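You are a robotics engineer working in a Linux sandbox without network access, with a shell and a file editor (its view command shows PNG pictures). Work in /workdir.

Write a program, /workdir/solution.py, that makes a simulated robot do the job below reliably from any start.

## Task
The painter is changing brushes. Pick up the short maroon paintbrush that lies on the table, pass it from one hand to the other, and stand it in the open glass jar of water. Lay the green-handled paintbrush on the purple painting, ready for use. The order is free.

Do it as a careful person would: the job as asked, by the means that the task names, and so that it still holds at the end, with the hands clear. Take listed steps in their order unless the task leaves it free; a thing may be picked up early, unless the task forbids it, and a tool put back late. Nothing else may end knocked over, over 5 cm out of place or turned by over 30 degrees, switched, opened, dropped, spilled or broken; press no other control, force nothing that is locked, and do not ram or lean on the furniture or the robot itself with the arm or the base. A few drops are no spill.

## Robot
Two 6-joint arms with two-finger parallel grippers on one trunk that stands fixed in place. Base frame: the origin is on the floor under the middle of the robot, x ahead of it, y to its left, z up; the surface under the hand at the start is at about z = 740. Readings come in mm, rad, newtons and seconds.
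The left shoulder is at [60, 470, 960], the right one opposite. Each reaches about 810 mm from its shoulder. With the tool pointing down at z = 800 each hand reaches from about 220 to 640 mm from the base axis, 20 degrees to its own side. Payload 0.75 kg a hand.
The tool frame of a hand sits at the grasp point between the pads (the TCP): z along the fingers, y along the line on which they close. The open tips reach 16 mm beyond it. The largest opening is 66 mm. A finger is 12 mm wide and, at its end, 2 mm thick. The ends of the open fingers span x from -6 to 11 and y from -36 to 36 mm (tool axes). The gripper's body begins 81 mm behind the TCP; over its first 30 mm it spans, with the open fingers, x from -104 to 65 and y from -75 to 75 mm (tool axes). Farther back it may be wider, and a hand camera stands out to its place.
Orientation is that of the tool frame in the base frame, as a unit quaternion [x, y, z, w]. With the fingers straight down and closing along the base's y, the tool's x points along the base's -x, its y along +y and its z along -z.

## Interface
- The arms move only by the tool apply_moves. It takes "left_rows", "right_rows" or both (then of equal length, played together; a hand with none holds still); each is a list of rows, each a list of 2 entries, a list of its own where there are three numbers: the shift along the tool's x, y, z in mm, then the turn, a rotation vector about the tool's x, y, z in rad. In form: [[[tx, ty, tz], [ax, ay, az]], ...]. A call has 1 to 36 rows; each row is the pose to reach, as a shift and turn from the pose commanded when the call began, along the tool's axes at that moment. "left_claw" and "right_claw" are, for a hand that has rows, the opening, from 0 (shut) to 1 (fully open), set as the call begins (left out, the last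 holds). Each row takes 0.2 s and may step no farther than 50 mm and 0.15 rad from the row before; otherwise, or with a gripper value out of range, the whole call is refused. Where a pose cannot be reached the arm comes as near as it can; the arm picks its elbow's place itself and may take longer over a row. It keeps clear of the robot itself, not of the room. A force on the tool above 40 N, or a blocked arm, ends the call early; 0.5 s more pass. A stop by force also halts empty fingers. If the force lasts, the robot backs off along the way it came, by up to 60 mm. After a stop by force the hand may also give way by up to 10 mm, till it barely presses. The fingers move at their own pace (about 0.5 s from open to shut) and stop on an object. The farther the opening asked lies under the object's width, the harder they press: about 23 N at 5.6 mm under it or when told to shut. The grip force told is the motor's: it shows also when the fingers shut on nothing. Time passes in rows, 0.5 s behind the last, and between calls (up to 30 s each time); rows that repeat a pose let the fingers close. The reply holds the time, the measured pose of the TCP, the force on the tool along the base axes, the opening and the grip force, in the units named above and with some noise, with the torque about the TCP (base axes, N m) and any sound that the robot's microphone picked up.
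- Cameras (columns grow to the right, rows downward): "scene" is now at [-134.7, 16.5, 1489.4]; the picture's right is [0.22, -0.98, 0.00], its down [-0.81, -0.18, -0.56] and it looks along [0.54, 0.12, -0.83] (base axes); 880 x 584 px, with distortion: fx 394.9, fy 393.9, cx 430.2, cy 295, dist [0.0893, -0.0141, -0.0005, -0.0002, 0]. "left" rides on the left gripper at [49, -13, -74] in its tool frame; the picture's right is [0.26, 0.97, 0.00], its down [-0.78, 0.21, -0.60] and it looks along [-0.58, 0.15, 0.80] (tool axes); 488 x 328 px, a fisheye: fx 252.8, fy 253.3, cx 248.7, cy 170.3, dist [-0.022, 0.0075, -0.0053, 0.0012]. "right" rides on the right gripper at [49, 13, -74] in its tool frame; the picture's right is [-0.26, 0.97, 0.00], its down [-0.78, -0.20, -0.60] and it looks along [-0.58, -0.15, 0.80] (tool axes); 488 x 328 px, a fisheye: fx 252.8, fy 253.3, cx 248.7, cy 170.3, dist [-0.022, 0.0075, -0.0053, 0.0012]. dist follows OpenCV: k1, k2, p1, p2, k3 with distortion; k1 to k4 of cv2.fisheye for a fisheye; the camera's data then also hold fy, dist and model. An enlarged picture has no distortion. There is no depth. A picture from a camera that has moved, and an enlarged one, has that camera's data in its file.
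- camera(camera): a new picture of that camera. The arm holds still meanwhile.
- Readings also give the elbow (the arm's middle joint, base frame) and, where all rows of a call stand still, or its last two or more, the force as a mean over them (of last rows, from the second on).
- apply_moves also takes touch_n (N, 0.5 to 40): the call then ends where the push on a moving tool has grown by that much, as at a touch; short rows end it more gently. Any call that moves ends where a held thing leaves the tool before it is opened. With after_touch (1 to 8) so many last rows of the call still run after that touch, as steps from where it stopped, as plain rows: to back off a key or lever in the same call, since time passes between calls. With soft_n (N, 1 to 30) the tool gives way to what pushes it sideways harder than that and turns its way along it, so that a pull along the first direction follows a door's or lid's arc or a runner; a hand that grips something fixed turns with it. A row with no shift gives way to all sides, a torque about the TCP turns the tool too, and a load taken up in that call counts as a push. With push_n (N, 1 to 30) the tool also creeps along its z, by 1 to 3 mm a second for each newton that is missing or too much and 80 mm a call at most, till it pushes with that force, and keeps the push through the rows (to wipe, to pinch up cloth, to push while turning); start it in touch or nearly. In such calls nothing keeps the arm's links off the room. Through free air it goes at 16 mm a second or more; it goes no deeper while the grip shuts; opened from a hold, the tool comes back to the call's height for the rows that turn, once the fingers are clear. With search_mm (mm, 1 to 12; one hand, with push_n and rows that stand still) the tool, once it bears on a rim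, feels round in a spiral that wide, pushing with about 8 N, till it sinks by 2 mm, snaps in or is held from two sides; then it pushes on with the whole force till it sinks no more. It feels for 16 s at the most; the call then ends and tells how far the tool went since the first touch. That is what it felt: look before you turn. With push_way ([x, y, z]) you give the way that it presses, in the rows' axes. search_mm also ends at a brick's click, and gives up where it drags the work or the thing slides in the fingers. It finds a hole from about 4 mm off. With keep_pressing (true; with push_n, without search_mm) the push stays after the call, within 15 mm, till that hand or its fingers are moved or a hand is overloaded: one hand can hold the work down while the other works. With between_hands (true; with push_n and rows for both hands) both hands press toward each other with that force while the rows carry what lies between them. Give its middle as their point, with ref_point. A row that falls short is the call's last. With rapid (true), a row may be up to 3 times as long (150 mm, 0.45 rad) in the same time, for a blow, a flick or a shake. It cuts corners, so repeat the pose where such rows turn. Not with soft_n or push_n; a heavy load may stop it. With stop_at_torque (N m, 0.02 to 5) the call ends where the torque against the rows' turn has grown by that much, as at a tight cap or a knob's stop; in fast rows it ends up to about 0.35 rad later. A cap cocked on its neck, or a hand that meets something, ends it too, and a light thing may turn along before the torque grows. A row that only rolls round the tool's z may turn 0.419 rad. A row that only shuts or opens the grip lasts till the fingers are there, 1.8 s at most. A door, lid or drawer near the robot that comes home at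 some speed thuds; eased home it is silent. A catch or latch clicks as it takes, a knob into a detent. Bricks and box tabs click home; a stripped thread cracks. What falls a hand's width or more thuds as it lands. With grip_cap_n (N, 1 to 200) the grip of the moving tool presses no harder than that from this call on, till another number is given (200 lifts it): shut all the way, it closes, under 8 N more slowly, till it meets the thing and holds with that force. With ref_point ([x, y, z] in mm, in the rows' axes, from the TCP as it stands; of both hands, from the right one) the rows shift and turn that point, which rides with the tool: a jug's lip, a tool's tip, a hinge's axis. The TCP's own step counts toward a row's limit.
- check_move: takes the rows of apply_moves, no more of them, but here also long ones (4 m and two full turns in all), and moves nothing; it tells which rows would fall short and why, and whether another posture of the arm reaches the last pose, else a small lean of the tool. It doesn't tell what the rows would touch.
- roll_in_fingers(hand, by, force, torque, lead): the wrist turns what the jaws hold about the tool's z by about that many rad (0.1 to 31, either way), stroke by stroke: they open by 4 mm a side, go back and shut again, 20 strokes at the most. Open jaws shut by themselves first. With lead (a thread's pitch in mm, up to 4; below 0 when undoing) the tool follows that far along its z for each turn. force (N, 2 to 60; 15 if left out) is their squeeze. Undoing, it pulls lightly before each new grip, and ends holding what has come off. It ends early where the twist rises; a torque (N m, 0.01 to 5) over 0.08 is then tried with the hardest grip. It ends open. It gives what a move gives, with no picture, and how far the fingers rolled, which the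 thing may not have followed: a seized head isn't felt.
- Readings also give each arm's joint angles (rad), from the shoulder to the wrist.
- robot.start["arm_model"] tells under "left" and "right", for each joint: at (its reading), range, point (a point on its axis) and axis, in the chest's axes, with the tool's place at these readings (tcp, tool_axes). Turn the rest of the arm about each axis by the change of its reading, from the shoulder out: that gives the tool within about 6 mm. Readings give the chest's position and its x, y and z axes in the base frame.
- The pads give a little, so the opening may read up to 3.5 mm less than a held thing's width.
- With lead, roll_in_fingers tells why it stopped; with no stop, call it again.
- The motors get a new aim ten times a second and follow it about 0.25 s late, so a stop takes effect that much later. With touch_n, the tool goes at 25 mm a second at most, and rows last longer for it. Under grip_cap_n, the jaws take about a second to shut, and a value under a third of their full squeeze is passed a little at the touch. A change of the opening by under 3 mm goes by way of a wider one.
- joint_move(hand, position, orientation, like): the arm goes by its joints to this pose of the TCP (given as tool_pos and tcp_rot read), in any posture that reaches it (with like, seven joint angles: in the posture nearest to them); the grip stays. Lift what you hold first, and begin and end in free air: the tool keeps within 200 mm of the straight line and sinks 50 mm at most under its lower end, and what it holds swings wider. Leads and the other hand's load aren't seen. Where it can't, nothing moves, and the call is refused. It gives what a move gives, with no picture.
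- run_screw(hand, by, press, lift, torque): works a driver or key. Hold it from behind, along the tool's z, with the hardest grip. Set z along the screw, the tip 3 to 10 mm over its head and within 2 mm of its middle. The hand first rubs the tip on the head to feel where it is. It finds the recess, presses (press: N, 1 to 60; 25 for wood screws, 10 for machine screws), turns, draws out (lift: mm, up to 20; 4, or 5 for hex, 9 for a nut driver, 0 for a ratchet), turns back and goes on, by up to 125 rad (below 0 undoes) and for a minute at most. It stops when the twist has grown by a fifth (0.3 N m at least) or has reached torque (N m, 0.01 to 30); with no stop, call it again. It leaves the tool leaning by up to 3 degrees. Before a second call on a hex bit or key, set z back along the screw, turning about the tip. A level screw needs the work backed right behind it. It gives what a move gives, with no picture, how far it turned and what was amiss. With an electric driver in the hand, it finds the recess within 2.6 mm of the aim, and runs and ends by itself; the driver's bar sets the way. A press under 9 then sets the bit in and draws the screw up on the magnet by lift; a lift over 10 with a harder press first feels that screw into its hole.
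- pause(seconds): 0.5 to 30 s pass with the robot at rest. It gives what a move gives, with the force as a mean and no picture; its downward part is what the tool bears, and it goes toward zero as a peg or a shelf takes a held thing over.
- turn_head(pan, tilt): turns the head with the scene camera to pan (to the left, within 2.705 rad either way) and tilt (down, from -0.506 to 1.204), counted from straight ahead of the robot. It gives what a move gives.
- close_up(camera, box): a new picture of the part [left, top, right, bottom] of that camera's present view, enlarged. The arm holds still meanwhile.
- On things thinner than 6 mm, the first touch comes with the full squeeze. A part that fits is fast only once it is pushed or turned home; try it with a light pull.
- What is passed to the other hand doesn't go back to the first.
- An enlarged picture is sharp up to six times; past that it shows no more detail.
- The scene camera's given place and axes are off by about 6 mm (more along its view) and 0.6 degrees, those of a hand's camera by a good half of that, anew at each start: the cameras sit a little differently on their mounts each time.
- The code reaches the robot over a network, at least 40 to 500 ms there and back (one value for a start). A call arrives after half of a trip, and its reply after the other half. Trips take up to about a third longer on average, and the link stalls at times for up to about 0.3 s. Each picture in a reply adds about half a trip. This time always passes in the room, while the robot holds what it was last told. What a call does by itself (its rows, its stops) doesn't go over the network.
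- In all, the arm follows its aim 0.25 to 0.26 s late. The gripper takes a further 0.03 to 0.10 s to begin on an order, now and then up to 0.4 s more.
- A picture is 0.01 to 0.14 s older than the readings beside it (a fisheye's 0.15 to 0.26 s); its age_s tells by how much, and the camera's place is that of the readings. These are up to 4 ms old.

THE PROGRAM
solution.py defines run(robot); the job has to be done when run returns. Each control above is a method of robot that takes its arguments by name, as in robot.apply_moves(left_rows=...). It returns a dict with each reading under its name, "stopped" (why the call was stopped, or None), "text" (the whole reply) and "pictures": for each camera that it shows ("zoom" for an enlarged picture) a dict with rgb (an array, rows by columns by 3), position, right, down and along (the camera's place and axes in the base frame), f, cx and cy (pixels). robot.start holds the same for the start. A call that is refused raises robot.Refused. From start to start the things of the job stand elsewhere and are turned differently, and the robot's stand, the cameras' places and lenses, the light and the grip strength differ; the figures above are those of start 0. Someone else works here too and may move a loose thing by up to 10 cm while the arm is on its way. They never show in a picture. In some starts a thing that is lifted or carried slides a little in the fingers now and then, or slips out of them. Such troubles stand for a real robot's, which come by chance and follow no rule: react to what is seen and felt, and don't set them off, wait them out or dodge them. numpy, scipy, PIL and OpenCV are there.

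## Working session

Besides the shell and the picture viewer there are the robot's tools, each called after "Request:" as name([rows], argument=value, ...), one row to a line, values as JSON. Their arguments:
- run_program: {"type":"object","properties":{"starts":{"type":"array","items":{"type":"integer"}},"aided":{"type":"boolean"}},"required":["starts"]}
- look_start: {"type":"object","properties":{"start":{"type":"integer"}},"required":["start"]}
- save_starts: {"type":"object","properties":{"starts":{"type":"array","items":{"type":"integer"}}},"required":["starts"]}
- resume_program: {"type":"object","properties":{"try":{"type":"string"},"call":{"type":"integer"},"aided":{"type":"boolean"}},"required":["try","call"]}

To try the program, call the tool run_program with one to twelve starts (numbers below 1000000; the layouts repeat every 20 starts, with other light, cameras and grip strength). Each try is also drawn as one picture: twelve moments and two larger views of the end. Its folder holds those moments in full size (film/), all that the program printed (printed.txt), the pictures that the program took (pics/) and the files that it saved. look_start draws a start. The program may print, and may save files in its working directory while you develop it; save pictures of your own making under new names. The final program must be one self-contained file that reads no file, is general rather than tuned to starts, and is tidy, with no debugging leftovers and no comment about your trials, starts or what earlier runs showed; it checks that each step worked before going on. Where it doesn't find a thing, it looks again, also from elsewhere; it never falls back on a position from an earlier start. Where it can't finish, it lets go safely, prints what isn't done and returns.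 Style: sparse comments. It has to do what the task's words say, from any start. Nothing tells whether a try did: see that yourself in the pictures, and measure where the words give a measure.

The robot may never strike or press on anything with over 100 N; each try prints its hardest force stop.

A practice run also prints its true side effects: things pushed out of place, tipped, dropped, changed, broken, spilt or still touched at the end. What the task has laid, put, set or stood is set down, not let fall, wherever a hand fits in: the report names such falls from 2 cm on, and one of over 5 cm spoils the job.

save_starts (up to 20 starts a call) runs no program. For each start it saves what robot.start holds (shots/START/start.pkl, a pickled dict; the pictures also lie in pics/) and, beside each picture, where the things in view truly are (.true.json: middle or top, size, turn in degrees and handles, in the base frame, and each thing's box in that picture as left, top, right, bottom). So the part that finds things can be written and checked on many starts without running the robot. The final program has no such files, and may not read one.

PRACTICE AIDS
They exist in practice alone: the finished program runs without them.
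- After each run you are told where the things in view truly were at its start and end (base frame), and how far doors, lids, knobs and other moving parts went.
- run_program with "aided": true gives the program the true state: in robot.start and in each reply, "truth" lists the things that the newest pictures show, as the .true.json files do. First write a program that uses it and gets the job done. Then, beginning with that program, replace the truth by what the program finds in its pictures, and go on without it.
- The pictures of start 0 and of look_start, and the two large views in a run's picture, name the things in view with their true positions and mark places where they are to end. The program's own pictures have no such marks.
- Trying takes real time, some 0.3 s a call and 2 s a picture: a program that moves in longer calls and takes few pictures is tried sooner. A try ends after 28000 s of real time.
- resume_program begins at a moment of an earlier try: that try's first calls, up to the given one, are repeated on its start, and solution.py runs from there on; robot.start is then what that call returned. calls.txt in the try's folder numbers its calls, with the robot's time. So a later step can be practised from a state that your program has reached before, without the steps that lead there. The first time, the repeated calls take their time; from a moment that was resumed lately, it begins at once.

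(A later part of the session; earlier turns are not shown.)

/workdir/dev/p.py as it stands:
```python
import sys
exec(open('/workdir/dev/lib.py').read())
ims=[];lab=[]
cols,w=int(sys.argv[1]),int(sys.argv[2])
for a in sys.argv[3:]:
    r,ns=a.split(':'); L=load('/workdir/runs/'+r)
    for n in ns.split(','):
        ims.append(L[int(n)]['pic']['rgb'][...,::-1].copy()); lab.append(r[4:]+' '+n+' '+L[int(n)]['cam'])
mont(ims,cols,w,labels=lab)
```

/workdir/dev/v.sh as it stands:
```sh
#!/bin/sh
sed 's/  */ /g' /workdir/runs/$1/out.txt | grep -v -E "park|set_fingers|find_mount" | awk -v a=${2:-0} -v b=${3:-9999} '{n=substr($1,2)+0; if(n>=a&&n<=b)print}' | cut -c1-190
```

```bash
cd /workdir; cat dev/c_see.py dev/d_plan.py
```

```text
Sighting = namedtuple("Sighting", "origin edges sides ends places")
FINGER_CORNERS = np.array([[13.5, 8.8, -6], [9, -0.6, FINGER_TIP], [-1.8, 0, FINGER_TIP], [-5.6, 0, -6]])
# Height over the rim, radius and weight of the circles that the jar's glass shows.
JAR_RINGS = ((7, 26.1, -0.15), (0, 26.1, 0.45), (-6, 26.6, 0.1), (-11, 23.4, 0.2), (-20, 26.6, 0.2), (-31, 35.2, 0.2))


def ramp(values, low, high):
    return np.clip((values - low) / (high - low), 0, 1)


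def radius(kind, along):
    return np.interp(along / kind.handle, *HANDLE_PROFILE) * kind.thickness / 2


def handle_likeness(view, kind, colours):
    tone = np.log((colours + 2) / view.white)
    hue = tone[..., kind.hue] - np.maximum(tone[..., kind.dark], tone[..., 2])
    return ramp(tone[..., kind.dark], -0.35, -0.8) * ramp(hue, -0.08, 0.22)


def ridge(likeness, inside, flank):
    """How much each pixel stands out from both of its neighbours at a distance along the row."""
    mean = cv2.blur(likeness, (inside | 1, 1))
    return np.maximum(mean - np.maximum(np.roll(mean, flank, 1), np.roll(mean, -flank, 1)), 0)


def strip(view, line, along, aside):
    """A grid of points round a line, in the plane that faces the camera."""
    normal = unit(np.cross(line.way, line.butt - view.origin))
    return line.butt + along[:, None, None] * line.way + aside[:, None] * normal


def trace_line(view, kind, guess, reach):
    """The guess, shifted and turned across the line of sight till it runs along the handle."""
    along, aside = np.arange(0, kind.handle, 1.0), np.arange(-reach - 40, reach + 40.1, 0.5)
    grid = strip(view, guess, along, aside)
    colours, seen = view.sample(grid)
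    likeness = handle_likeness(view, kind, cv2.blur(colours, (1, 5))) * seen
    score = ridge(likeness, int(1.4 * kind.thickness), int(2.4 * kind.thickness))
    rows = np.arange(len(along))
    offsets, slopes = np.arange(80, len(aside) - 80), np.arange(-44, 45, 1.5)
    columns = np.rint(offsets[:, None, None] + slopes[:, None] * np.linspace(-1, 1, len(rows))).astype(int)
    totals = score[rows, columns].mean(-1)
    first, last = grid[rows, peak(totals, columns)[1]][[0, -1]]
    return Brush(first, unit(last - first))


def ending(handle, beyond, way):
    """For each row of a strip, how sharply a run of handle gives way to what lies beyond it."""
    def run(values, first, last):
        return np.mean([np.roll(values, -way * k) for k in range(first, last)], 0)

    return (np.minimum(run(handle, -20, -4), run(beyond, 3, 19)) > 0.7) * (1 + run(beyond, 1, 9) - run(beyond, -8, 0))


def trace(view, kind, guess, reach):
    """The rays to the outline and to the ends of a handle that lies within reach of a guess, or None."""
    line = trace_line(view, kind, guess, reach)
    along, aside = np.arange(-45, kind.handle + 45, 0.5), np.linspace(-1.2, 1.2, 97) * kind.thickness
    grid = strip(view, line, along, aside)
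    colours, seen = view.sample(grid)
    seen = seen.all(1)
    core = np.sort(handle_likeness(view, kind, cv2.blur(colours, (3, 3)))[:, 36:61], 1)[:, -12:].mean(1) * seen
    shade = cv2.GaussianBlur(colours[..., kind.dark], (0, 0), 1.2, sigmaY=2) / view.white[kind.dark]
    slope = np.gradient(shade, axis=1) * np.sign(aside)
    fitting = np.exp(-(np.log(np.abs(aside + 1e-6) / radius(kind, along)[:, None]) / 0.8) ** 4)
    inner = np.sort(shade[:, 36:61], 1)[:, 6]
    outer = shade[:, np.clip(np.arange(97) + np.where(aside < 0, -9, 9), 0, 96)]
    # An edge with more of the dark handle beyond it is only a streak of gloss.
    lighter = outer > 1.45 * inner[:, None] + 0.07
    strength = slope * fitting * (1 + 2 * lighter)
    rows, left, right = np.arange(len(along)), strength[:, :48].argmax(1), 49 + strength[:, 49:].argmax(1)
    flanks = [outer[rows, columns] for columns in (left, right)]
    clear = [(core > 0.5) & lighter[rows, columns] for columns in (left, right)]
    if min(c.sum() for c in clear) < 60:
        return None
    edges = np.vstack([grid[rows, left][clear[0]], grid[rows, right][clear[1]]])
    sides = np.repeat([-1, 1], [c.sum() for c in clear])
    bright = seen & (inner > 1.3 * np.median(inner[clear[0]]) + 0.08)
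    ends = {}
    for place, way, beyond in ((0, -1, bright & (inner > 0.75 * np.minimum(*flanks))), (kind.handle, 1, bright)):
        sharpness = ending((clear[0] | clear[1]) & ~beyond, beyond, way) * (np.abs(along - place) < 32)
        if sharpness.any():
            ends[place] = unit(grid[sharpness.argmax(), 48] - view.origin)
    return Sighting(view.origin, unit(edges[::3] - view.origin), sides[::3],
                    np.reshape(list(ends.values()), (-1, 3)), np.array(list(ends)))


def passing(brush, origin, rays):
    """Where rays pass a brush: how far along it and how far beside it."""
    normals = np.cross(brush.way, rays)
    sines = length(normals)
    normals = normals / sines[:, None]
    return np.cross(rays, normals) @ (origin - brush.butt) / sines, normals @ (origin - brush.butt)


def misfit(kind, brush, sighting):
    along, beside = passing(brush, sighting.origin, sighting.edges)
    cosines = sighting.ends @ brush.way
    facing = (sighting.places > 0) * radius(kind, kind.handle) * cosines / np.sqrt(1 - cosines ** 2)
    ends = passing(brush, sighting.origin, sighting.ends)[0] - facing
    return beside - sighting.sides * radius(kind, along), ends - sighting.places


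def fit_brush(kind, sightings, prior, place_spread, way_spread):
    """The brush that best explains the sightings without straying far from the prior."""
    def brush(change):
        way = unit(prior.way + change[3:] * way_spread)
        return Brush(point_on(prior, kind.belly) + change[:3] * place_spread - kind.belly * way, way)

    def errors(change, slack):
        parts = [change]
        for sighting in sightings:
            beside, along = misfit(kind, brush(change), sighting)
            noise = slack * (0.1 + length(sighting.origin - prior.butt) / 2000)
            parts += [0.3 * np.arcsinh(beside / noise), 2 * np.arcsinh(along / noise / 16)]
        return np.concatenate(parts)

    change = np.zeros(6)
    for slack in (10, 3, 1):
        change = least_squares(errors, change, args=(slack,)).x
    return brush(change)


def agreement(kind, brush, sighting):
    """About the share of the handle's outline that was seen where it belongs."""
    beside, ends = misfit(kind, brush, sighting)
    along = passing(brush, sighting.origin, sighting.edges)[0]
    outline = np.exp(-(beside / (0.06 * kind.thickness)) ** 2) * (np.abs(along / kind.handle - 0.5) < 0.52)
    left, right = (1.5 * outline[sighting.sides == side].sum() / kind.handle for side in (-1, 1))
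    return 0.8 * np.sqrt(left * right) + 0.1 * np.sum(np.abs(ends) < 7)


def sight_brush(view, kind, guess, reach, place_spread, way_spread):
    """The agreement, the brush and its sighting, from one picture."""
    brush = guess
    for reach in (reach, 5):
        sighting = trace(view, kind, brush, reach)
        if sighting is None:
            return 0.0, None, None
        brush = fit_brush(kind, [sighting], guess, place_spread, way_spread)
    return agreement(kind, brush, sighting), brush, sighting


def find_mount(view, pose, opening):
    """How well the fingertips show, and where they tell that the hand's camera sits in the tool frame."""
    corners = FINGER_CORNERS + opening / 2 * EY
    shares = np.linspace(0.1, 0.9, 6)[:, None, None]
    outline = (corners[:-1] + shares * np.diff(corners, axis=0)).reshape(-1, 3)
    tangents = np.tile(np.diff(corners, axis=0), (len(shares), 1))
    outline = np.vstack([outline, outline * [1, -1, 1]]) @ pose[1].T + pose[0]
    tangents = np.vstack([tangents, tangents * [-1, 1, -1]]) @ pose[1].T
    outward = unit(np.cross(outline - view.origin, tangents))
    offset = np.zeros(3)
    for span, gap in ((12, 1.3), (2.5, 0.7), (0.8, 0.5)):
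        offsets = offset + box_points(*[(-span, span)] * 3, span / 8)
        points = outline - (offsets @ pose[1].T)[:, None]
        outer, inner = (view.sample(points + side * gap * outward)[0][..., 1] / view.white[1] for side in (1, -1))
        k = np.tanh(2 * (outer - inner)).sum(1).argmax()
        offset = offsets[k]
    return np.mean(ramp(outer[k] - inner[k], 0.05, 0.3)), pose[1].T @ (view.origin - pose[0]) + offset


def plane(middle, half, spacing, height):
    """A level grid of points; rows run along y and columns along x."""
    xs, ys = (c + np.arange(-h, h + 0.1, spacing) for c, h in zip(middle[:2], np.broadcast_to(half, 2)))
    return np.dstack([*np.meshgrid(xs, ys), np.full((len(ys), len(xs)), height)])


def correlate(image, kernel):
    return cv2.filter2D(image.astype(np.float32), -1, kernel.astype(np.float32), borderType=cv2.BORDER_CONSTANT)


def ring_scores(view, grid, size):
    """For each point of a level grid of 1 mm, how well a thin dark circle round it shows."""
    colours, seen = view.sample(grid)
    tone = cv2.GaussianBlur(np.log(colours.max(2) / view.white.max() + 0.1), (0, 0), 0.8)
    xx, yy, xy = (cv2.Sobel(tone, -1, *order) / 4 for order in ((2, 0), (0, 2), (1, 1)))
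    lines = (xx - yy + 2j * xy) * seen * (xx + yy > 0)
    lines /= np.abs(lines) + 0.03
    x, y, _ = plane((0, 0), 40, 1, 0).transpose(2, 0, 1)
    ring = np.exp(-(np.hypot(x, y) - size) ** 2)
    ring = ring / ring.sum() * np.exp(2j * np.arctan2(y, x))
    return correlate(lines.real, ring.real) + correlate(lines.imag, ring.imag)


def peak(scores, grid):
    return scores.max(), grid[np.unravel_index(scores.argmax(), scores.shape)]


def best(options):
    return max(options, key=lambda option: option[0])


def find_jar(view, middle, half, height_errors=(0,)):
    """How well the jar's glass rings show at best, and the middle of its mouth."""
    options = []
    for error in height_errors:
        grid = plane(middle, half, 1, RIM_Z + error)
        scores = sum(weight * ring_scores(view, grid + rise * EZ, size) for rise, size, weight in JAR_RINGS)
        tone = np.log(cv2.blur(view.sample(grid)[0], (25, 25)) / view.white + 0.02)
        colourless = ramp(np.ptp(tone, axis=2), 0.7, 0.4) * ramp(tone[..., 1], -1.8, -1.3)
        options.append(peak(scores * colourless, grid))
    return best(options)


def find_painting(view, middle, half):
    """How well the painting's two purple bands show at best, and the painting."""
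    grid = plane(middle, half, 2, PAINTING_Z)
    colours, seen = view.sample(grid)
    red, green, blue = np.log(cv2.blur(colours, (5, 5))[::3, ::3] / view.white + 0.02).transpose(2, 0, 1)
    purple = (ramp(blue - green, 0.0, 0.07) * ramp(np.abs(red - green - 0.03), 0.16, 0.1)
              * ramp(np.abs(green + 0.4), 0.45, 0.3) * seen[::3, ::3])
    options = []
    for yaw in np.radians(range(0, 180, 3)):
        axes = turn(EZ, yaw).T[:2]
        outside = np.abs(plane((0, 0), 264, 6, 0) @ axes.T) - PAINTING_SIZE / 2
        bands, border = (outside.max(2) < 0) & (outside[..., 0] > -95), np.abs(outside.max(2) - 13) < 13
        score, centre = peak(correlate(purple, bands / bands.sum() - border / border.sum()), grid[::3, ::3])
        options.append((score, Painting(centre, axes)))
    return best(options)


def find_lying(view, kind, middle, half, looseness=0.1, doubted=()):
    """The best agreement with a brush that lies on the table, and that brush; doubted places count less."""
    grid = plane(middle, half, 2, TABLE_Z + kind.thickness / 2)
    colours, seen = view.sample(grid)
    disc = cv2.getStructuringElement(cv2.MORPH_ELLIPSE, (int(1.2 * kind.thickness) | 1,) * 2)
    ground = cv2.morphologyEx(colours[..., kind.dark], cv2.MORPH_CLOSE, disc) / view.white[kind.dark]
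    thin = cv2.blur(handle_likeness(view, kind, colours) * ramp(ground, 0.35, 0.6) * seen, (3, 3))
    offsets = plane((0, 0), 90, 2, 0)
    ways = np.array([turn(EZ, yaw) @ EX for yaw in np.radians(range(0, 180, 5))])
    kernels = [(np.abs(offsets @ way) < 0.4 * kind.handle) & (length(across(offsets, way)) < 2.5) for way in ways]
    lines = np.array([correlate(thin, kernel / kernel.sum()) for kernel in kernels])
    strengths, headings = lines.max(0), ways[lines.argmax(0)]
    options = []
    for _ in range(10):
        centre, way = peak(strengths, grid)[1], peak(strengths, headings)[1]
        beside, distance = length(across(grid - centre, way)), length(grid - centre)
        strengths[(beside < 25) & (distance < 120)] = 0
        weights = thin * (beside < 6) * (distance < kind.handle / 2 + 10)
        centre = centre + np.average((grid - centre) @ way, weights=weights + 1e-12) * way
        for sense, place in itertools.product((1, -1), (0.35, 0.7)):
            guess = Brush(centre - sense * place * kind.handle * way, sense * way)
            score, brush, _ = sight_brush(view, kind, guess, 12, [40, 40, 4 * looseness], [0.3, 0.3, 0.05 * looseness])
            options.append((score * 0.75 ** sum(length(centre - spot) < 60 for spot in doubted), brush))
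        if best(options)[0] > 0.75:
            break
    return best(options)


def shows_standing(view, jar):
    """Whether the maroon handle shows, rising out of the jar's mouth."""
    for heading, lean in itertools.product(np.radians(range(0, 360, 45)), (0.2, 0.45)):
        way = turn(EZ, heading) @ turn(EY, lean) @ -EZ
        score, brush, _ = sight_brush(view, MAROON, Brush(jar - 95 * way, way), 25, 12, 0.15)
        if score > BRUSH_SEEN and brush.way[2] < -0.75 and off_line(jar, brush) < RIM_RADIUS + 8:
            return True
    return False


class Surroundings:
    """What the planners keep clear of: the robot's own stand, the jar, and what a picture shows on the table."""

    def __init__(self, view, jar, jar_top):
        self.view, self.jar, self.jar_top = view, jar, jar_top

    def room(self, points):
        plate = np.maximum(points[:, 0] - PLATE_X, points[:, 2] - PLATE_Z)
        turret = np.hypot(points[:, 0] - 60, np.abs(points[:, 1]) - 470) - 85
        if self.jar is None:
            return np.min([plate, turret])
        girth = np.interp(points[:, 2], [RIM_Z, RIM_Z + 1], [JAR_RADIUS, JAR_RADIUS + 0.5 * (self.jar_top - RIM_Z)])
        jar = np.maximum(length(level(points - self.jar)) - girth, points[:, 2] - self.jar_top) - 10
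        return np.min([plate, turret, jar])

    def clutter(self, points):
        """The share of these places that is not plain, light table."""
        colours, seen = self.view.sample(points[None])
        return np.mean(ramp((colours / self.view.white).min(-1) * seen, 0.55, 0.35))


def cheapest_first(options):
    return sorted(options, key=lambda option: option[0])


def grip_rotation(way, lean, slant, sense=1):
    """A tool that closes across a level brush: leaning round it, and slanting toward its bristles."""
    down = turn(way, lean) @ unit(across(-EZ, way))
    return frame(sense * way, down * np.cos(slant) + way * np.sin(slant))


def holding_pose(held, brush, lean):
    """The pose that holds a brush in a given level place, leaning round it."""
    rotation = grip_rotation(brush.way, lean, 0) @ frame(held.way, across(EZ, held.way)).T
    return brush.butt - rotation @ held.butt, rotation


def following(pose, before, after):
    """The pose that is to a brush as it was before the brush shifted."""
    rotation = turn(np.cross(before.way, after.way), 1)
    return after.butt + rotation @ (pose[0] - before.butt), rotation @ pose[1]


def plan_grasps(arm, kind, brush, around, for_standing=False):
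    """Poses for lifting a lying brush, the best first, each with its cost."""
    shape = hand_points(kind.thickness + 18)
    beside = np.outer([-22, -17, -12, 12, 17, 22], np.cross(EZ, brush.way))
    if for_standing:
        middle, senses, makeshifts = 70, [1], []
        leans, slants = range(-8, 9, 8), range(0, 41, 10)
    else:
        middle, senses, makeshifts = kind.belly, [1, -1], [-50, -85]
        leans, slants = range(-32, 33, 8), range(-40, 41, 10)
    options = []
    for shift, sense in itertools.product([0, 12, -14] + makeshifts, senses):
        spot = point_on(brush, middle + shift)
        spot_cost = abs(shift) / 50 + 3 * (shift in makeshifts) + 2 * around.clutter(spot + beside)
        for lean, slant in itertools.product(np.radians(leans), np.radians(slants)):
            rotation = grip_rotation(unit(level(brush.way)), lean, slant, sense)
            pose = spot - (FINGER_TIP - kind.thickness / 2) * rotation[:, 2], rotation
            slack = arm.linkage.slack(*pose)
            postures = slack > 10 and arm.linkage.postures(*pose, 0.15)
            if not postures or abs(postures[0][3]) > 1.6:
                continue
            points = placed(shape, pose)
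            room = around.room(points)
            if room > 4 and points[shape[:, 2] < -70, 2].min() > TABLE_Z + 22:
                options.append((spot_cost + 3 * abs(lean) + 1.5 * abs(slant) + 3 * slant ** 2 + 0.05 * max(28 - room, 0)
                                + 0.03 * max(25 - slack, 0) + 0.08 * abs(postures[0][5])
                                + 2 * max(0.35 - abs(postures[0][4]), 0), pose))
    return cheapest_first(options)


def plan_hover(arm, kind, brush, rotation, height):
    """A pose from which the hand's camera has a lying brush in full view."""
    for turned in (frame(level(rotation[:, 0]), -EZ), rotation, frame(arm.linkage.shoulder - brush.butt, -EZ)):
        above = level(point_on(brush, kind.handle / 2) + 70 * turned[:, 0] - 150 * turned[:, 2]) + height * EZ
        position = arm.within_reach(np.maximum(above, [PLATE_X + 50, -np.inf, 0]), turned)
        if arm.linkage.postures(position, turned):
            break
    return position, turned


def painting_margin(points, painting):
    return (PAINTING_SIZE / 2 - np.abs((points - painting.centre) @ painting.axes.T)).min()


def plan_layings(arm, middles, cost_of, around):
    """Poses that lay the held brush down with its middle at one of some places, the best first."""
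    shape = arm.outline(35)
    options = []
    for heading, middle in itertools.product(np.radians(range(0, 360, 15)), middles):
        way = turn(EZ, heading) @ EX
        brush = Brush(middle + arm.kind.thickness / 2 * EZ - arm.kind.length / 2 * way, way)
        options.append((cost_of(brush), brush))
    poses = []
    for (cost, brush), lean in itertools.product(options, np.radians([0, 12, -12, 24, -24])):
        if np.isfinite(cost):
            pose = holding_pose(arm.held, brush, lean)
            if arm.linkage.slack(*pose) > 10:
                poses.append((cost + 2.5 * abs(lean) + 0.2 * length(turn_vector(arm.rotation.T @ pose[1])), pose))
    return (pose for _, pose in cheapest_first(poses)
            if arm.linkage.postures(*pose, 0.15) and around.room(placed(shape, pose)) > 20)


def taking_spot(giver):
    """How far along the brush the other hand takes it: nearer the butt if the giver's fingers lean over it."""
    return np.clip((-36 * EZ - giver.held.butt) @ giver.held.way - 53, TAKE_AT - 14, TAKE_AT)


def taking_pose(brush, rotation, spot):
    return point_on(brush, spot) - TAKE_DEPTH * rotation[:, 2], rotation


def plan_meetings(giver, taker):
    """Costs, slants and spreads with which both hands fit on the brush and the taker sees it clear of the giver."""
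    shape, brush = hand_points(TAKE_OPENING), Brush(np.zeros(3), EX)
    for slant, spread in itertools.product((TAKE_SLANT, 0.1), np.radians([90, 105, 120, 135])):
        giving = holding_pose(giver.held, brush, taker.outward * spread)
        taking = taking_pose(brush, grip_rotation(brush.way, 0, slant), taking_spot(giver))
        gap = cKDTree(placed(shape, giving)).query(placed(shape, taking))[0].min()
        eye = placed(taker.lens.origin - TAKE_RUN_UP * EZ, taking)
        silhouette = cKDTree(unit(placed(hand_points(MAROON.thickness), giving) - eye))
        overlap = np.mean(silhouette.query(unit(point_on(brush, np.arange(0, 101, 5)) - eye))[0] < 0.06)
        if gap > 18 and overlap < 0.45:
            yield 2 * (TAKE_SLANT - slant) + (spread - 1.75) ** 2 + max(38 - gap, 0) / 8 + 3 * overlap, slant, spread


def plan_handover(giver, taker, around, failed):
    """Poses of giver and taker, with wrists well bent and light table behind the brush in the taker's view, or None."""
    side, spot = taker.outward, taking_spot(giver)
    options = []
    for x, y, z, heading, lean, (cost, slant, spread) in itertools.product(
            (420, 480, 540), range(-120, 121, 60), (880, 915), np.radians(range(-60, 46, 15)),
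            np.radians(range(0, 61, 15)), plan_meetings(giver, taker)):
        place, way = np.array([x, side * y, z]), turn(EZ, side * heading) @ EX
        brush = Brush(place - MAROON.belly * way, way)
        giving = holding_pose(giver.held, brush, side * (spread - lean))
        taking = taking_pose(brush, grip_rotation(way, -side * lean, slant), spot)
        # Once passed, a brush that falls must be within the taker's reach.
        too_far = max(length(level(place - taker.linkage.shoulder)) - 620, 0)
        cost += (abs(x - 480) / 300 + abs(y - 40) / 300 + (z - 880) / 100 + too_far / 80 + abs(heading) / 2
                 + abs(lean - 0.4) / 2 + sum(length(taking[0] - earlier) < 70 for earlier in failed))
        if giver.linkage.slack(*giving) > 25 and taker.linkage.slack(*taking) > 30:
            options.append((cost, brush, giving, taking))
    loaded, empty = giver.outline(TAKE_OPENING), hand_points(TAKE_OPENING)
    choice, lowest = None, np.inf
    for cost, brush, giving, taking in cheapest_first(options):
        if cost < lowest and giver.has_play(*giving) and taker.has_play(*taking):
            eye, handle = placed(taker.lens.origin, taking), point_on(brush, np.arange(-20, 110, 10))
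            rays = np.vstack([handle + y * taking[1][:, 1] for y in (-15, 0, 15)]) - eye
            backdrop = eye + rays * (TABLE_Z - eye[2]) / np.minimum(rays[:, 2:], -1)
            room = around.room(np.vstack([placed(loaded, giving), placed(empty, taking)]))
            cost += 6 * around.clutter(backdrop) + max(60 - room, 0) / 30
            if room > 30 and cost < lowest:
                choice, lowest = (giving, taking), cost
    return choice


def dipping_pose(arm, held, jar, height, lean):
    """The pose with the brush's tip at a height and its line through the jar's mouth, leaning toward the arm."""
    tip = level(jar) + height * EZ + (RIM_Z - height) * np.tan(lean) * unit(level(jar - arm.linkage.shoulder))
    roll, pitch = -np.arctan2(held.way[1], held.way[0]), np.arcsin(held.way[2]) - lean
    position = tip
    for _ in range(3):
        position = tip - arm.linkage.radial(position, pitch, roll) @ point_on(held, MAROON.length)
    return position, arm.linkage.radial(position, pitch, roll)


def plan_lean(arm, held, jar):
    """The least lean of the brush with which the arm reaches into the jar, or None."""
    for slack, lean in itertools.product((20, 5), np.radians([0, 5, 10, 14])):
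        if all(arm.linkage.slack(*dipping_pose(arm, held, jar, z, lean)) > slack for z in (RIM_Z + 25, JAR_FLOOR_Z)):
            return lean
    return None


def plan_viewpoint(helper, holder, jar, known_views):
    """A pose from which the free hand sees jar and brush crosswise to other views, and a pose to come in from."""
    shape = hand_points(MAX_OPENING)
    load = np.vstack([holder.outline(MAX_OPENING), box_points((0, 0), (0, 0), (-450, -230))])
    busy = cKDTree(np.vstack([placed(load, holder.pose) + lift * EZ for lift in range(-140, 51, 38)]))
    options = []
    for azimuth, pitch, distance in itertools.product(np.radians(range(-20, 161, 10)), (0.9, 1.15, 1.35), (200, 250)):
        way = turn(EZ, -helper.outward * azimuth) @ EX
        rotation = frame(-way, way * np.cos(pitch) - EZ * np.sin(pitch))
        position = jar + 35 * EZ - rotation @ [-0.3 * distance, 0, distance]
        entry = helper.within_reach(position - 70 * way, rotation)
        if helper.linkage.slack(position, rotation) < 12 or entry[0] < 100:
            continue
        postures = [helper.linkage.postures(place, rotation, 0.15) for place in (position, entry)]
        gap = min(busy.query(placed(shape, (place, rotation)))[0].min() for place in (position, entry))
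        if all(postures) and np.abs(postures[0][0] - postures[1][0]).max() < 0.8 and gap > 50:
            sameness = sum(weight * (way @ unit(level(jar - origin))) ** 2 for weight, origin in known_views)
            options.append((sameness + abs(pitch - 1.15) / 2 + (distance - 200) / 400 + max(75 - gap, 0) / 100
                            + abs(postures[0][0][3]) / 20, position, entry, rotation))
    if not options:
        raise Setback(f"the {helper.side} hand has no view of the jar")
    return cheapest_first(options)[0][1:]
```

```bash
cd /workdir; sh dev/v.sh 018_start93 | head -170; cat runs/018_start93/printed.txt
```

```text
[0 0s] > Job.survey
[10 13s] find_jar -> (0.46 [ 301. -263. 842.]) 4.3s
[10 13s] > Job.fetch g
[10 13s] find_lying g -> (0.93 B([509. 183.9 747. ],[88.4 46.8 0. ])) 1.1s
[10 13s] find_painting -> (0.79 P([ 520. -126. 744.],[70.7 70.7 0. ])) 0.3s
[10 13s] plan_grasps g -> ((0.85 ([626.3 247.4 755.8] x[-85.9 -48.3 -17.2]z[ 21.8 -4. -97.5]))) 0.1s
[10 13s] plan_grasps g -> () 0.0s
[10 13s] plan_grasps g -> ((0.85 ([626.3 247.4 755.8] x[-85.9 -48.3 -17.2]z[ 21.8 -4. -97.5]))) 0.1s
[12 26s] Arm.travel left at [523.4 190.9 895.9] lag [ -1. 0.8 -11.1] w 66.0 F [ 5.7 -3.1 3.3] q [-0. 1.4 -1.1] 
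[13 26s] find_jar pic3 -> (0.47 [ 301. -264. 842.]) 0.3s
[14 26s] find_lying pic4 g -> (0.95 B([507.7 183.8 745.9],[88.9 45.8 -2.6])) 0.7s
[14 26s] find_jar pic4 -> (0.00 [ 226. -338. 834.]) 0.2s
[14 26s] plan_grasps g -> ((0.84 ([625.7 246. 751.1] x[-86.4 -47.3 -17.2]z[ 21.7 -4.2 -97.5]))) 0.1s
[22 39s] Arm.steer left at [624.6 246.3 773.4] lag [-5.4 1. -8.5] w 40.0 F [-24.1 9.4 4.3] q [ 0. 1. -0.9] 
[23 39s] sight_brush pic5 g -> (0.50 B([506.7 186.6 746.5],[88.9 45.8 -2.1]) S(130,[173.])) 0.1s
[34 53s] Arm.feel_down left at [626.4 248.4 759.4] lag [-3.6 0.6 -6. ] w 32.6 F [-2.8 2.1 9.3] q [ 0. 1. -0.9] True 
[41 64s] Arm.steer left at [628.5 248. 795.6] lag [ -9.9 3.5 -33.4] w 12.4 F [-4.1 2.1 -6.4] q [ 0. 1.2 -0.9] 
[42 64s] sight_brush pic6 g -> (0.32 B([497.3 179. 785.9],[88.8 45.9 -3.9]) S(119,[173.])) 0.2s
[42 64s] Arm.check_hold left at [628.5 248. 795.6] lag [ -9.9 3.5 -33.4] w 12.4 F [-4.1 2.1 -6.4] q [ 0. 1.2 -0.9] B([148.2 -0. -10.3],[-98.5 0.4 17.2])
[43 64s] find_painting pic7 -> (0.78 P([ 520. -126. 744.],[70.7 70.7 0. ])) 0.3s
[43 64s] > Job.put_aside left (right)
[43 64s] plan_grasps g -> ((0.30 ([370.7 0.7 756. ] x[-70.7 -70.7 0. ]z[ 0. 0. -100.]))) 0.1s
[48 80s] Arm.travel left at [388.1 21.1 794.3] lag [-1.9 1.9 -3.1] w 12.4 F [ 2.3 -4.6 4.7] q [ 0.2 1.3 -1.8] 
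[48 80s] > Job.lay left ([390. 19.2 762.4] x[-69.9 -69.4 -17.2]z[ 12.2 12.2 -98.5])
[49 80s] sight_brush pic8 g -> (0.37 B([287.7 -77.4 775.5],[71.2 70.1 4.9]) S(117,[173.])) 0.1s
[49 80s] Arm.check_hold left at [388.1 21.1 794.3] lag [-1.9 1.9 -3.1] w 12.4 F [ 2.3 -4.6 4.7] q [ 0.2 1.3 -1.8] B([148.2 -0. -10.3],[-98.5 0.4 17.2])
[53 85s] Arm.steer left at [390.6 17.8 777.3] lag [-3.7 3.4 -7.5] w 12.4 F [-15.1 22.9 2.8] q [ 0.2 1.3 -1.8] 
[62 96s] Arm.feel_down left at [391.9 16.8 759.7] lag [-2.4 2.4 -8.6] w 12.4 F [ 2.7 -5.1 3.5] q [ 0.2 1.3 -1.8] True 
[66 103s] Arm.let_go left at [389.1 22.8 796.1] lag [ -5.2 8.4 -32.2] w 35.4 F [-1. 0.4 -8.8] q [ 0.2 1.4 -1.8] 
[66 103s] PRINT Setback: the left arm does not reach the painting
[66 103s] > Job.recover
[77 122s] > Job.survey
[81 123s] find_jar -> (0.46 [ 301. -263. 842.]) 4.9s
[81 123s] > Job.fetch g
[81 123s] find_lying g -> (0.67 B([296.6 -77.5 747. ],[70.4 71. -0. ])) 8.5s
[81 123s] find_painting -> (0.79 P([ 520. -126. 744.],[70.7 70.7 0. ])) 0.2s
[81 123s] plan_grasps g -> ((0.45 ([391.6 18.4 756. ] x[70.4 71. 0. ]z[ 0. 0. -100.]))) 0.1s
[81 123s] plan_grasps g -> ((0.70 ([390.5 17.3 755.9] x[-69.3 -70. -17.4]z[ 12.2 12.3 -98.5]))) 0.1s
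[81 123s] plan_grasps g -> ((0.45 ([391.6 18.4 756. ] x[70.4 71. 0. ]z[ 0. 0. -100.]))) 0.1s
[83 147s] Arm.travel left at [405.8 36.4 891.6] lag [ -0.9 2.8 -15.4] w 66.0 F [ 11.7 -14.4 4.2] q [0. 1.5 1.5] 
[84 147s] find_jar pic12 -> (0.47 [ 301. -264. 842.]) 0.2s
[85 147s] find_lying pic13 g -> (0.92 B([292.8 -77.8 748.9],[71.4 70. -1.7])) 0.9s
[85 147s] find_jar pic13 -> (0.11 [ 295. -271. 842.]) 0.2s
[85 147s] plan_grasps g -> ((0.11 ([389.2 16.7 755.6] x[71.4 70. 0. ]z[ 0. 0. -100.]))) 0.2s
[91 158s] Arm.steer left at [388.7 17. 779.2] lag [-1.4 0.8 -3.2] w 40.0 F [ 2. -1.8 5.7] q [-0. 1.2 1.4] 
[92 158s] sight_brush pic14 g -> (0.88 B([293.6 -79.9 748.7],[71.3 70.1 -2.3]) S(232,[ 0. 173.])) 0.1s
[103 171s] Arm.feel_down left at [390.5 14.6 757.9] lag [-3.5 3.3 -8. ] w 31.6 F [-12.1 17.3 4.9] q [0. 1.2 1.4] True 
[109 180s] Arm.steer left at [390.8 14.6 792. ] lag [ -6.3 8.7 -32.5] w 12.4 F [ 0.1 0. -7.9] q [-0. 1.4 1.4] 
[110 180s] sight_brush pic15 g -> (0.92 B([295.4 -79.7 783.2],[71. 70.4 -1.7]) S(228,[ 0. 173.])) 0.1s
[110 180s] Arm.check_hold left at [390.8 14.6 792. ] lag [ -6.3 8.7 -32.5] w 12.4 F [ 0.1 0. -7.9] q [-0. 1.4 1.4] B([-135. 0. 6.8],[100. -0. 1.7])
[111 180s] find_painting pic16 -> (0.59 P([ 520. -126. 744.],[70.7 70.7 0. ])) 0.3s
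[111 180s] > Job.put_aside left (right)
[111 180s] plan_grasps g -> ((0.01 ([380.6 -49.4 756. ] x[-70.7 -70.7 0. ]z[ 0. 0. -100.]))) 0.1s
[115 193s] Arm.travel left at [377.8 -46.9 785.9] lag [-1.4 1.3 -4.9] w 12.4 F [0.3 0.8 3.9] q [0.1 1.1 1.3] 
[115 193s] > Job.lay left ([379.2 -48.2 755.8] x[70.5 70.9 1.6]z[ 15.9 -13.5 -97.8])
[116 193s] sight_brush pic17 g -> (0.90 B([ 284.5 -143.4 775.4],[70.8 70.6 -0. ]) S(229,[ 0. 173.])) 0.1s
[116 193s] Arm.check_hold left at [377.8 -46.9 785.9] lag [-1.4 1.3 -4.9] w 12.4 F [0.3 0.8 3.9] q [0.1 1.1 1.3] B([-135. 0. 6.8],[100. -0. 1.7])
[118 196s] Arm.steer left at [377. -45.4 768.7] lag [-3.6 4.1 -8. ] w 12.4 F [-10.1 17.2 4.1] q [0.1 1.1 1.3] 
[124 203s] Arm.feel_down left at [379.4 -49.1 759.2] lag [ -2.9 2.1 -10. ] w 12.4 F [-3.1 3.8 2.1] q [0.1 1. 1.3] True 
[129 211s] Arm.let_go left at [376.6 -42.9 795.3] lag [ -5.7 8.3 -33.9] w 35.4 F [-1.1 0.7 -8. ] q [0.1 1.2 1.3] 
[129 211s] PRINT Setback: the left arm does not reach the painting
[129 211s] > Job.recover
[139 230s] > Job.survey
[143 232s] find_jar -> (0.46 [ 301. -263. 842.]) 4.1s
[143 232s] > Job.fetch g
[143 232s] find_lying g -> (0.45 B([413.7 -18.7 747. ],[-70. -71.4 -0. ])) 7.4s
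[143 232s] find_painting -> (0.82 P([ 520. -126. 744.],[70.7 70.7 0. ])) 0.3s
[143 232s] plan_grasps g -> ((1.76 ([ 316.6 -112.4 755.2] x[-70. -71.4 -0. ]z[ 29. -28.5 -91.4]))) 0.1s
[143 232s] plan_grasps g -> ((0.34 ([ 319.2 -115. 756. ] x[-70. -71.4 0. ]z[ 0. 0. -100.]))) 0.2s
[143 232s] plan_grasps g -> ((0.34 ([ 319.2 -115. 756. ] x[-70. -71.4 0. ]z[ 0. 0. -100.]))) 0.1s
[145 251s] Arm.travel right at [ 304.7 -131.8 904.9] lag [ 0.6 -1.4 -2.1] w 66.0 F [1.5 1.4 5.6] q [0. 1.1 0.1] 
[146 251s] find_jar pic21 -> (0.47 [ 301. -264. 842.]) 0.2s
[147 251s] find_lying pic22 g -> (0.88 B([ 288.8 -130. 751.1],[68.9 72.4 1.3])) 0.6s
[147 251s] find_jar pic22 -> (0.28 [ 305. -256. 834.]) 0.1s
[147 251s] plan_grasps g -> ((0.11 ([381.8 -32.2 761.9] x[-68.9 -72.5 0. ]z[ 0. 0. -100.]))) 0.1s
[147 251s] plan_grasps g -> ((0.11 ([381.8 -32.2 761.9] x[-68.9 -72.5 0. ]z[ 0. 0. -100.]))) 0.1s
[151 260s] Arm.travel right at [ 299.1 -119.7 905.5] lag [-1. -1.7 -1.5] w 66.0 F [1.7 0.9 5.1] q [0. 1.2 0.2] 
[152 260s] find_jar pic23 -> (0.48 [ 301. -264. 842.]) 0.2s
[153 260s] find_lying pic24 g -> (0.89 B([ 288.4 -129.7 750.1],[69.1 72.3 0. ])) 0.6s
[153 260s] find_jar pic24 -> (0.26 [ 304. -255. 834.]) 0.1s
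[153 260s] plan_grasps g -> ((0.12 ([381.7 -32.1 759.2] x[-69.1 -72.3 0. ]z[ 0. 0. -100.]))) 0.1s
[159 272s] Arm.steer right at [381.2 -32.3 782.9] lag [-2.2 -0.5 -3.8] w 40.0 F [2.4 3.9 5.3] q [0. 1.2 0.1] 
[160 272s] sight_brush pic25 g -> (0.20 B([ 291.8 -148.1 753.9],[63.3 77.4 -0.1]) S(102,[173.])) 0.2s
[160 272s] PRINT Setback: the green brush is not under the hand
[160 272s] > Job.recover
[172 292s] > Job.survey
[176 293s] find_jar -> (0.47 [ 301. -263. 842.]) 4.3s
[176 293s] > Job.fetch g
[176 293s] find_lying g -> (0.34 B([413.8 -18.9 747. ],[-70.2 -71.3 -0. ])) 8.6s
[176 293s] find_painting -> (0.82 P([ 520. -126. 744.],[70.7 70.7 0. ])) 0.4s
[176 293s] plan_grasps g -> ((1.76 ([ 316.5 -112.6 755.2] x[-70.2 -71.3 0. ]z[ 29. -28.5 -91.4]))) 0.1s
[176 293s] plan_grasps g -> ((0.35 ([ 319.1 -115.1 756. ] x[-70.2 -71.3 0. ]z[ 0. 0. -100.]))) 0.3s
[176 293s] plan_grasps g -> ((0.35 ([ 319.1 -115.1 756. ] x[-70.2 -71.3 0. ]z[ 0. 0. -100.]))) 0.3s
[178 314s] Arm.travel right at [ 305.5 -131. 906.1] lag [ 1.5 -0.5 -0.9] w 66.0 F [2.2 1.3 6.2] q [0. 1.2 0.1] 
[179 314s] find_jar pic29 -> (0.47 [ 301. -264. 842.]) 0.2s
[180 314s] find_lying pic30 g -> (0.87 B([ 289. -130. 751.2],[69. 72.4 0.2])) 0.7s
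[180 314s] find_jar pic30 -> (0.27 [ 305. -256. 834.]) 0.2s
[180 314s] plan_grasps g -> ((0.05 ([382.1 -32.3 760.4] x[-69. -72.4 0. ]z[ 0. 0. -100.]))) 0.2s
[180 314s] plan_grasps g -> ((0.05 ([382.1 -32.3 760.4] x[-69. -72.4 0. ]z[ 0. 0. -100.]))) 0.2s
[184 324s] Arm.travel right at [ 300.3 -119.1 906.6] lag [-0.1 -1. -0.4] w 66.0 F [0.4 2.1 6.4] q [0. 1.2 0.2] 
[185 324s] find_jar pic31 -> (0.49 [ 301. -264. 842.]) 0.3s
[186 324s] find_lying pic32 g -> (0.88 B([ 288.9 -129.2 749.4],[69.1 72.3 0.5])) 0.8s
[186 324s] find_jar pic32 -> (0.26 [ 305. -255. 834.]) 0.2s
[186 324s] plan_grasps g -> ((0.15 ([382.1 -31.6 759.1] x[-69.1 -72.3 0. ]z[ 0. 0. -100.]))) 0.2s
[194 338s] Arm.steer right at [383.8 -29.6 783.3] lag [-4.2 -2.8 -7.5] w 40.0 F [-13.7 -18. 2.9] q [0. 1.2 0.1] 
[195 338s] sight_brush pic33 g -> (0.19 B([ 291.2 -148.2 753. ],[63.6 77.2 0.2]) S(99,[173.])) 0.2s
[195 338s] PRINT Setback: the green brush is not under the hand
[195 338s] > Job.recover
[205 356s] > Job.survey
[209 357s] find_jar -> (0.47 [ 301. -263. 842.]) 4.9s
[209 357s] > Job.fetch g
[209 357s] find_lying g -> (0.25 B([413.8 -18.7 747. ],[-70.1 -71.3 -0. ])) 7.2s
[209 357s] find_painting -> (0.82 P([ 520. -126. 744.],[70.7 70.7 0. ])) 0.3s
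[209 357s] plan_grasps g -> ((1.76 ([ 316.6 -112.4 755.2] x[-70.1 -71.3 -0. ]z[ 29. -28.5 -91.4]))) 0.1s
[209 357s] plan_grasps g -> ((0.34 ([ 319.2 -115. 756. ] x[-70.1 -71.3 0. ]z[ 0. 0. -100.]))) 0.1s
[209 357s] plan_grasps g -> ((0.34 ([ 319.2 -115. 756. ] x[-70.1 -71.3 0. ]z[ 0. 0. -100.]))) 0.1s
[211 377s] Arm.travel right at [ 303.4 -131.9 904.7] lag [-0.7 -1.5 -2.3] w 66.0 F [1.6 0.7 6. ] q [0. 1.1 0.2] 
[212 377s] find_jar pic37 -> (0.47 [ 301. -264. 842.]) 0.3s
[213 377s] find_lying pic38 g -> (0.88 B([ 289.1 -129.5 751.5],[69. 72.4 -0.2])) 0.9s
[213 377s] find_jar pic38 -> (0.29 [ 305. -255. 834.]) 0.2s
[213 377s] plan_grasps g -> ((0.08 ([382.2 -31.8 760.2] x[-69. -72.4 0. ]z[ 0. 0. -100.]))) 0.2s
[213 377s] plan_grasps g -> ((0.08 ([382.2 -31.8 760.2] x[-69. -72.4 0. ]z[ 0. 0. -100.]))) 0.2s
[217 387s] Arm.travel right at [ 300.8 -118.1 905.7] lag [ 0.3 -0.5 -1.3] w 66.0 F [1.3 2.7 6.4] q [0. 1.2 0.2] 
[218 387s] find_jar pic39 -> (0.49 [ 301. -264. 842.]) 0.3s
[219 387s] find_lying pic40 g -> (0.90 B([ 288.7 -129.2 749.6],[69. 72.4 0.4])) 0.6s
[219 387s] find_jar pic40 -> (0.26 [ 304. -255. 834.]) 0.1s
[219 387s] plan_grasps g -> ((0.16 ([381.9 -31.6 759.1] x[-69. -72.4 0. ]z[ 0. 0. -100.]))) 0.1s
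[227 401s] Arm.steer right at [382.2 -30. 782.5] lag [-4.6 -2.5 -7.2] w 40.0 F [-14. -17.6 3.7] q [0. 1.2 0.1] 
[228 401s] sight_brush pic41 g -> (0.18 B([ 291. -147.8 753.1],[63.7 77.1 0.3]) S(100,[173.])) 0.3s
[228 401s] PRINT Setback: the green brush is not under the hand
[228 401s] > Job.recover
[238 419s] > Job.survey
[242 421s] find_jar -> (0.46 [ 301. -263. 842.]) 4.1s
[242 421s] > Job.fetch g
[242 421s] find_lying g -> (0.21 B([ 287.4 -146.5 747. ],[66.5 74.7 -0. ])) 7.3s
[244 437s] Arm.travel left at [ 297.6 301.9 1006.6] lag [-2.4 1.9 -3.4] w 66.0 F [-10.2 9. -5.5] q [-0. 1.7 -0. ] 
[245 437s] find_lying pic45 g -> (0.00 None) 1.2s
[247 443s] Arm.travel left at [ 296.5 567.2 1006.6] lag [-3.5 -2.8 -3.4] w 66.0 F [-10.7 -6. -2.6] q [-0. 1.7 -0. ] 
[248 443s] find_lying pic46 g -> (0.00 None) 1.2s
[250 450s] Arm.travel left at [ 300.2 61.1 1004.2] lag [ 0.2 1.1 -5.8] w 66.0 F [-14.4 25.9 -9.5] q [-0. 2.1 -0. ] 
[251 450s] find_lying pic47 g -> (0.24 B([ 281. -147.9 747. ],[70.3 71.1 0. ])) 7.9s
[253 463s] Arm.travel left at [ 521.8 149.6 1002.1] lag [ 1.8 -0.4 -7.9] w 66.0 F [-22.2 13.4 -7.8] q [-0. 1.8 0. ] 
[254 463s] find_lying pic48 g -> (0.13 B([ 269.8 -133.3 747.1],[80. 60. -0.])) 4.1s
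[255 471s] TEXT apply_moves ['stopped in row 12 (left hand): the force on the tool passed its limit at 40 N (the readings are from after the stop); the commanded pose is now the measured one
[255 471s] PRINT Setback: the left arm was stopped: stopped in row 12 (left hand): the force on the tool passed its limit at 40 N (the readings are from after the stop); the commanded pose i
[255 471s] > Job.recover
[264 485s] > Job.survey
[268 486s] find_jar -> (0.46 [ 301. -263. 842.]) 3.5s
[268 486s] > Job.fetch g
[268 486s] find_lying g -> (0.28 B([ 312.4 -116.1 747. ],[68.3 73. 0. ])) 7.1s
[268 486s] find_painting -> (0.82 P([ 520. -126. 744.],[70.7 70.7 0. ])) 0.2s
[268 486s] plan_grasps g -> ((0.99 ([403.7 -16.6 755.9] x[68.3 73. -0. ]z[ 10.2 -9.5 -99. ]))) 0.1s
[268 486s] plan_grasps g -> ((0.47 ([404.6 -17.5 756. ] x[-68.3 -73. 0. ]z[ 0. 0. -100.]))) 0.1s
[268 486s] plan_grasps g -> ((0.47 ([404.6 -17.5 756. ] x[-68.3 -73. 0. ]z[ 0. 0. -100.]))) 0.1s
[270 505s] Arm.travel right at [ 323.9 -105.2 903.3] lag [ 0.2 -1.2 -3.7] w 66.0 F [1.9 2. 5.4] q [0. 1.2 0.1] 
[271 505s] find_jar pic52 -> (0.47 [ 301. -264. 842.]) 0.2s
[272 505s] find_lying pic53 g -> (0.93 B([ 289.5 -129.9 750.8],[69. 72.4 -1. ])) 0.8s
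[272 505s] find_jar pic53 -> (0.07 [ 302. -225. 842.]) 0.2s
[272 505s] plan_grasps g -> ((0.18 ([382.5 -32.2 758.4] x[-69. -72.4 0. ]z[ 0. 0. -100.]))) 0.2s
[280 518s] Arm.steer right at [383.6 -31.5 781.5] lag [-4.4 -2.8 -9.3] w 40.0 F [-13.9 -18.5 2.6] q [0. 1.2 0.1] 
[281 518s] sight_brush pic54 g -> (0.18 B([ 291.7 -148.4 754.5],[63.4 77.4 -0.8]) S(100,[173.])) 0.2s
[281 518s] PRINT Setback: the green brush is not under the hand
[281 518s] > Job.recover
[292 537s] > Job.survey
[296 538s] find_jar -> (0.47 [ 301. -263. 842.]) 3.7s
[296 538s] > Job.fetch m
[296 538s] find_lying m -> (0.85 B([ 348.4 -333.2 744.5],[-64.8 -76.2 -0. ])) 1.0s
[296 538s] plan_lean -> 0.00 0.0s
[296 538s] plan_lean -> 0.09 0.0s
[296 538s] plan_grasps m -> () 0.1s
[66] Setback: the left arm does not reach the painting
[129] Setback: the left arm does not reach the painting
[160] Setback: the green brush is not under the hand
[195] Setback: the green brush is not under the hand
[228] Setback: the green brush is not under the hand
[255] Setback: the left arm was stopped: stopped in row 12 (left hand): the force on the tool passed its limit at 40 N (the readings are from after the stop); the commanded pose is now the measured one
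[281] Setback: the green brush is not under the hand
[419] Not done: the green brush was not seen lying on the painting.
[419] Done: the maroon brush is standing in the jar.
```

```bash
cd /workdir; python3 dev/p.py 2 700 018_start93:19,24,25,20
```

```text
(no output)
```

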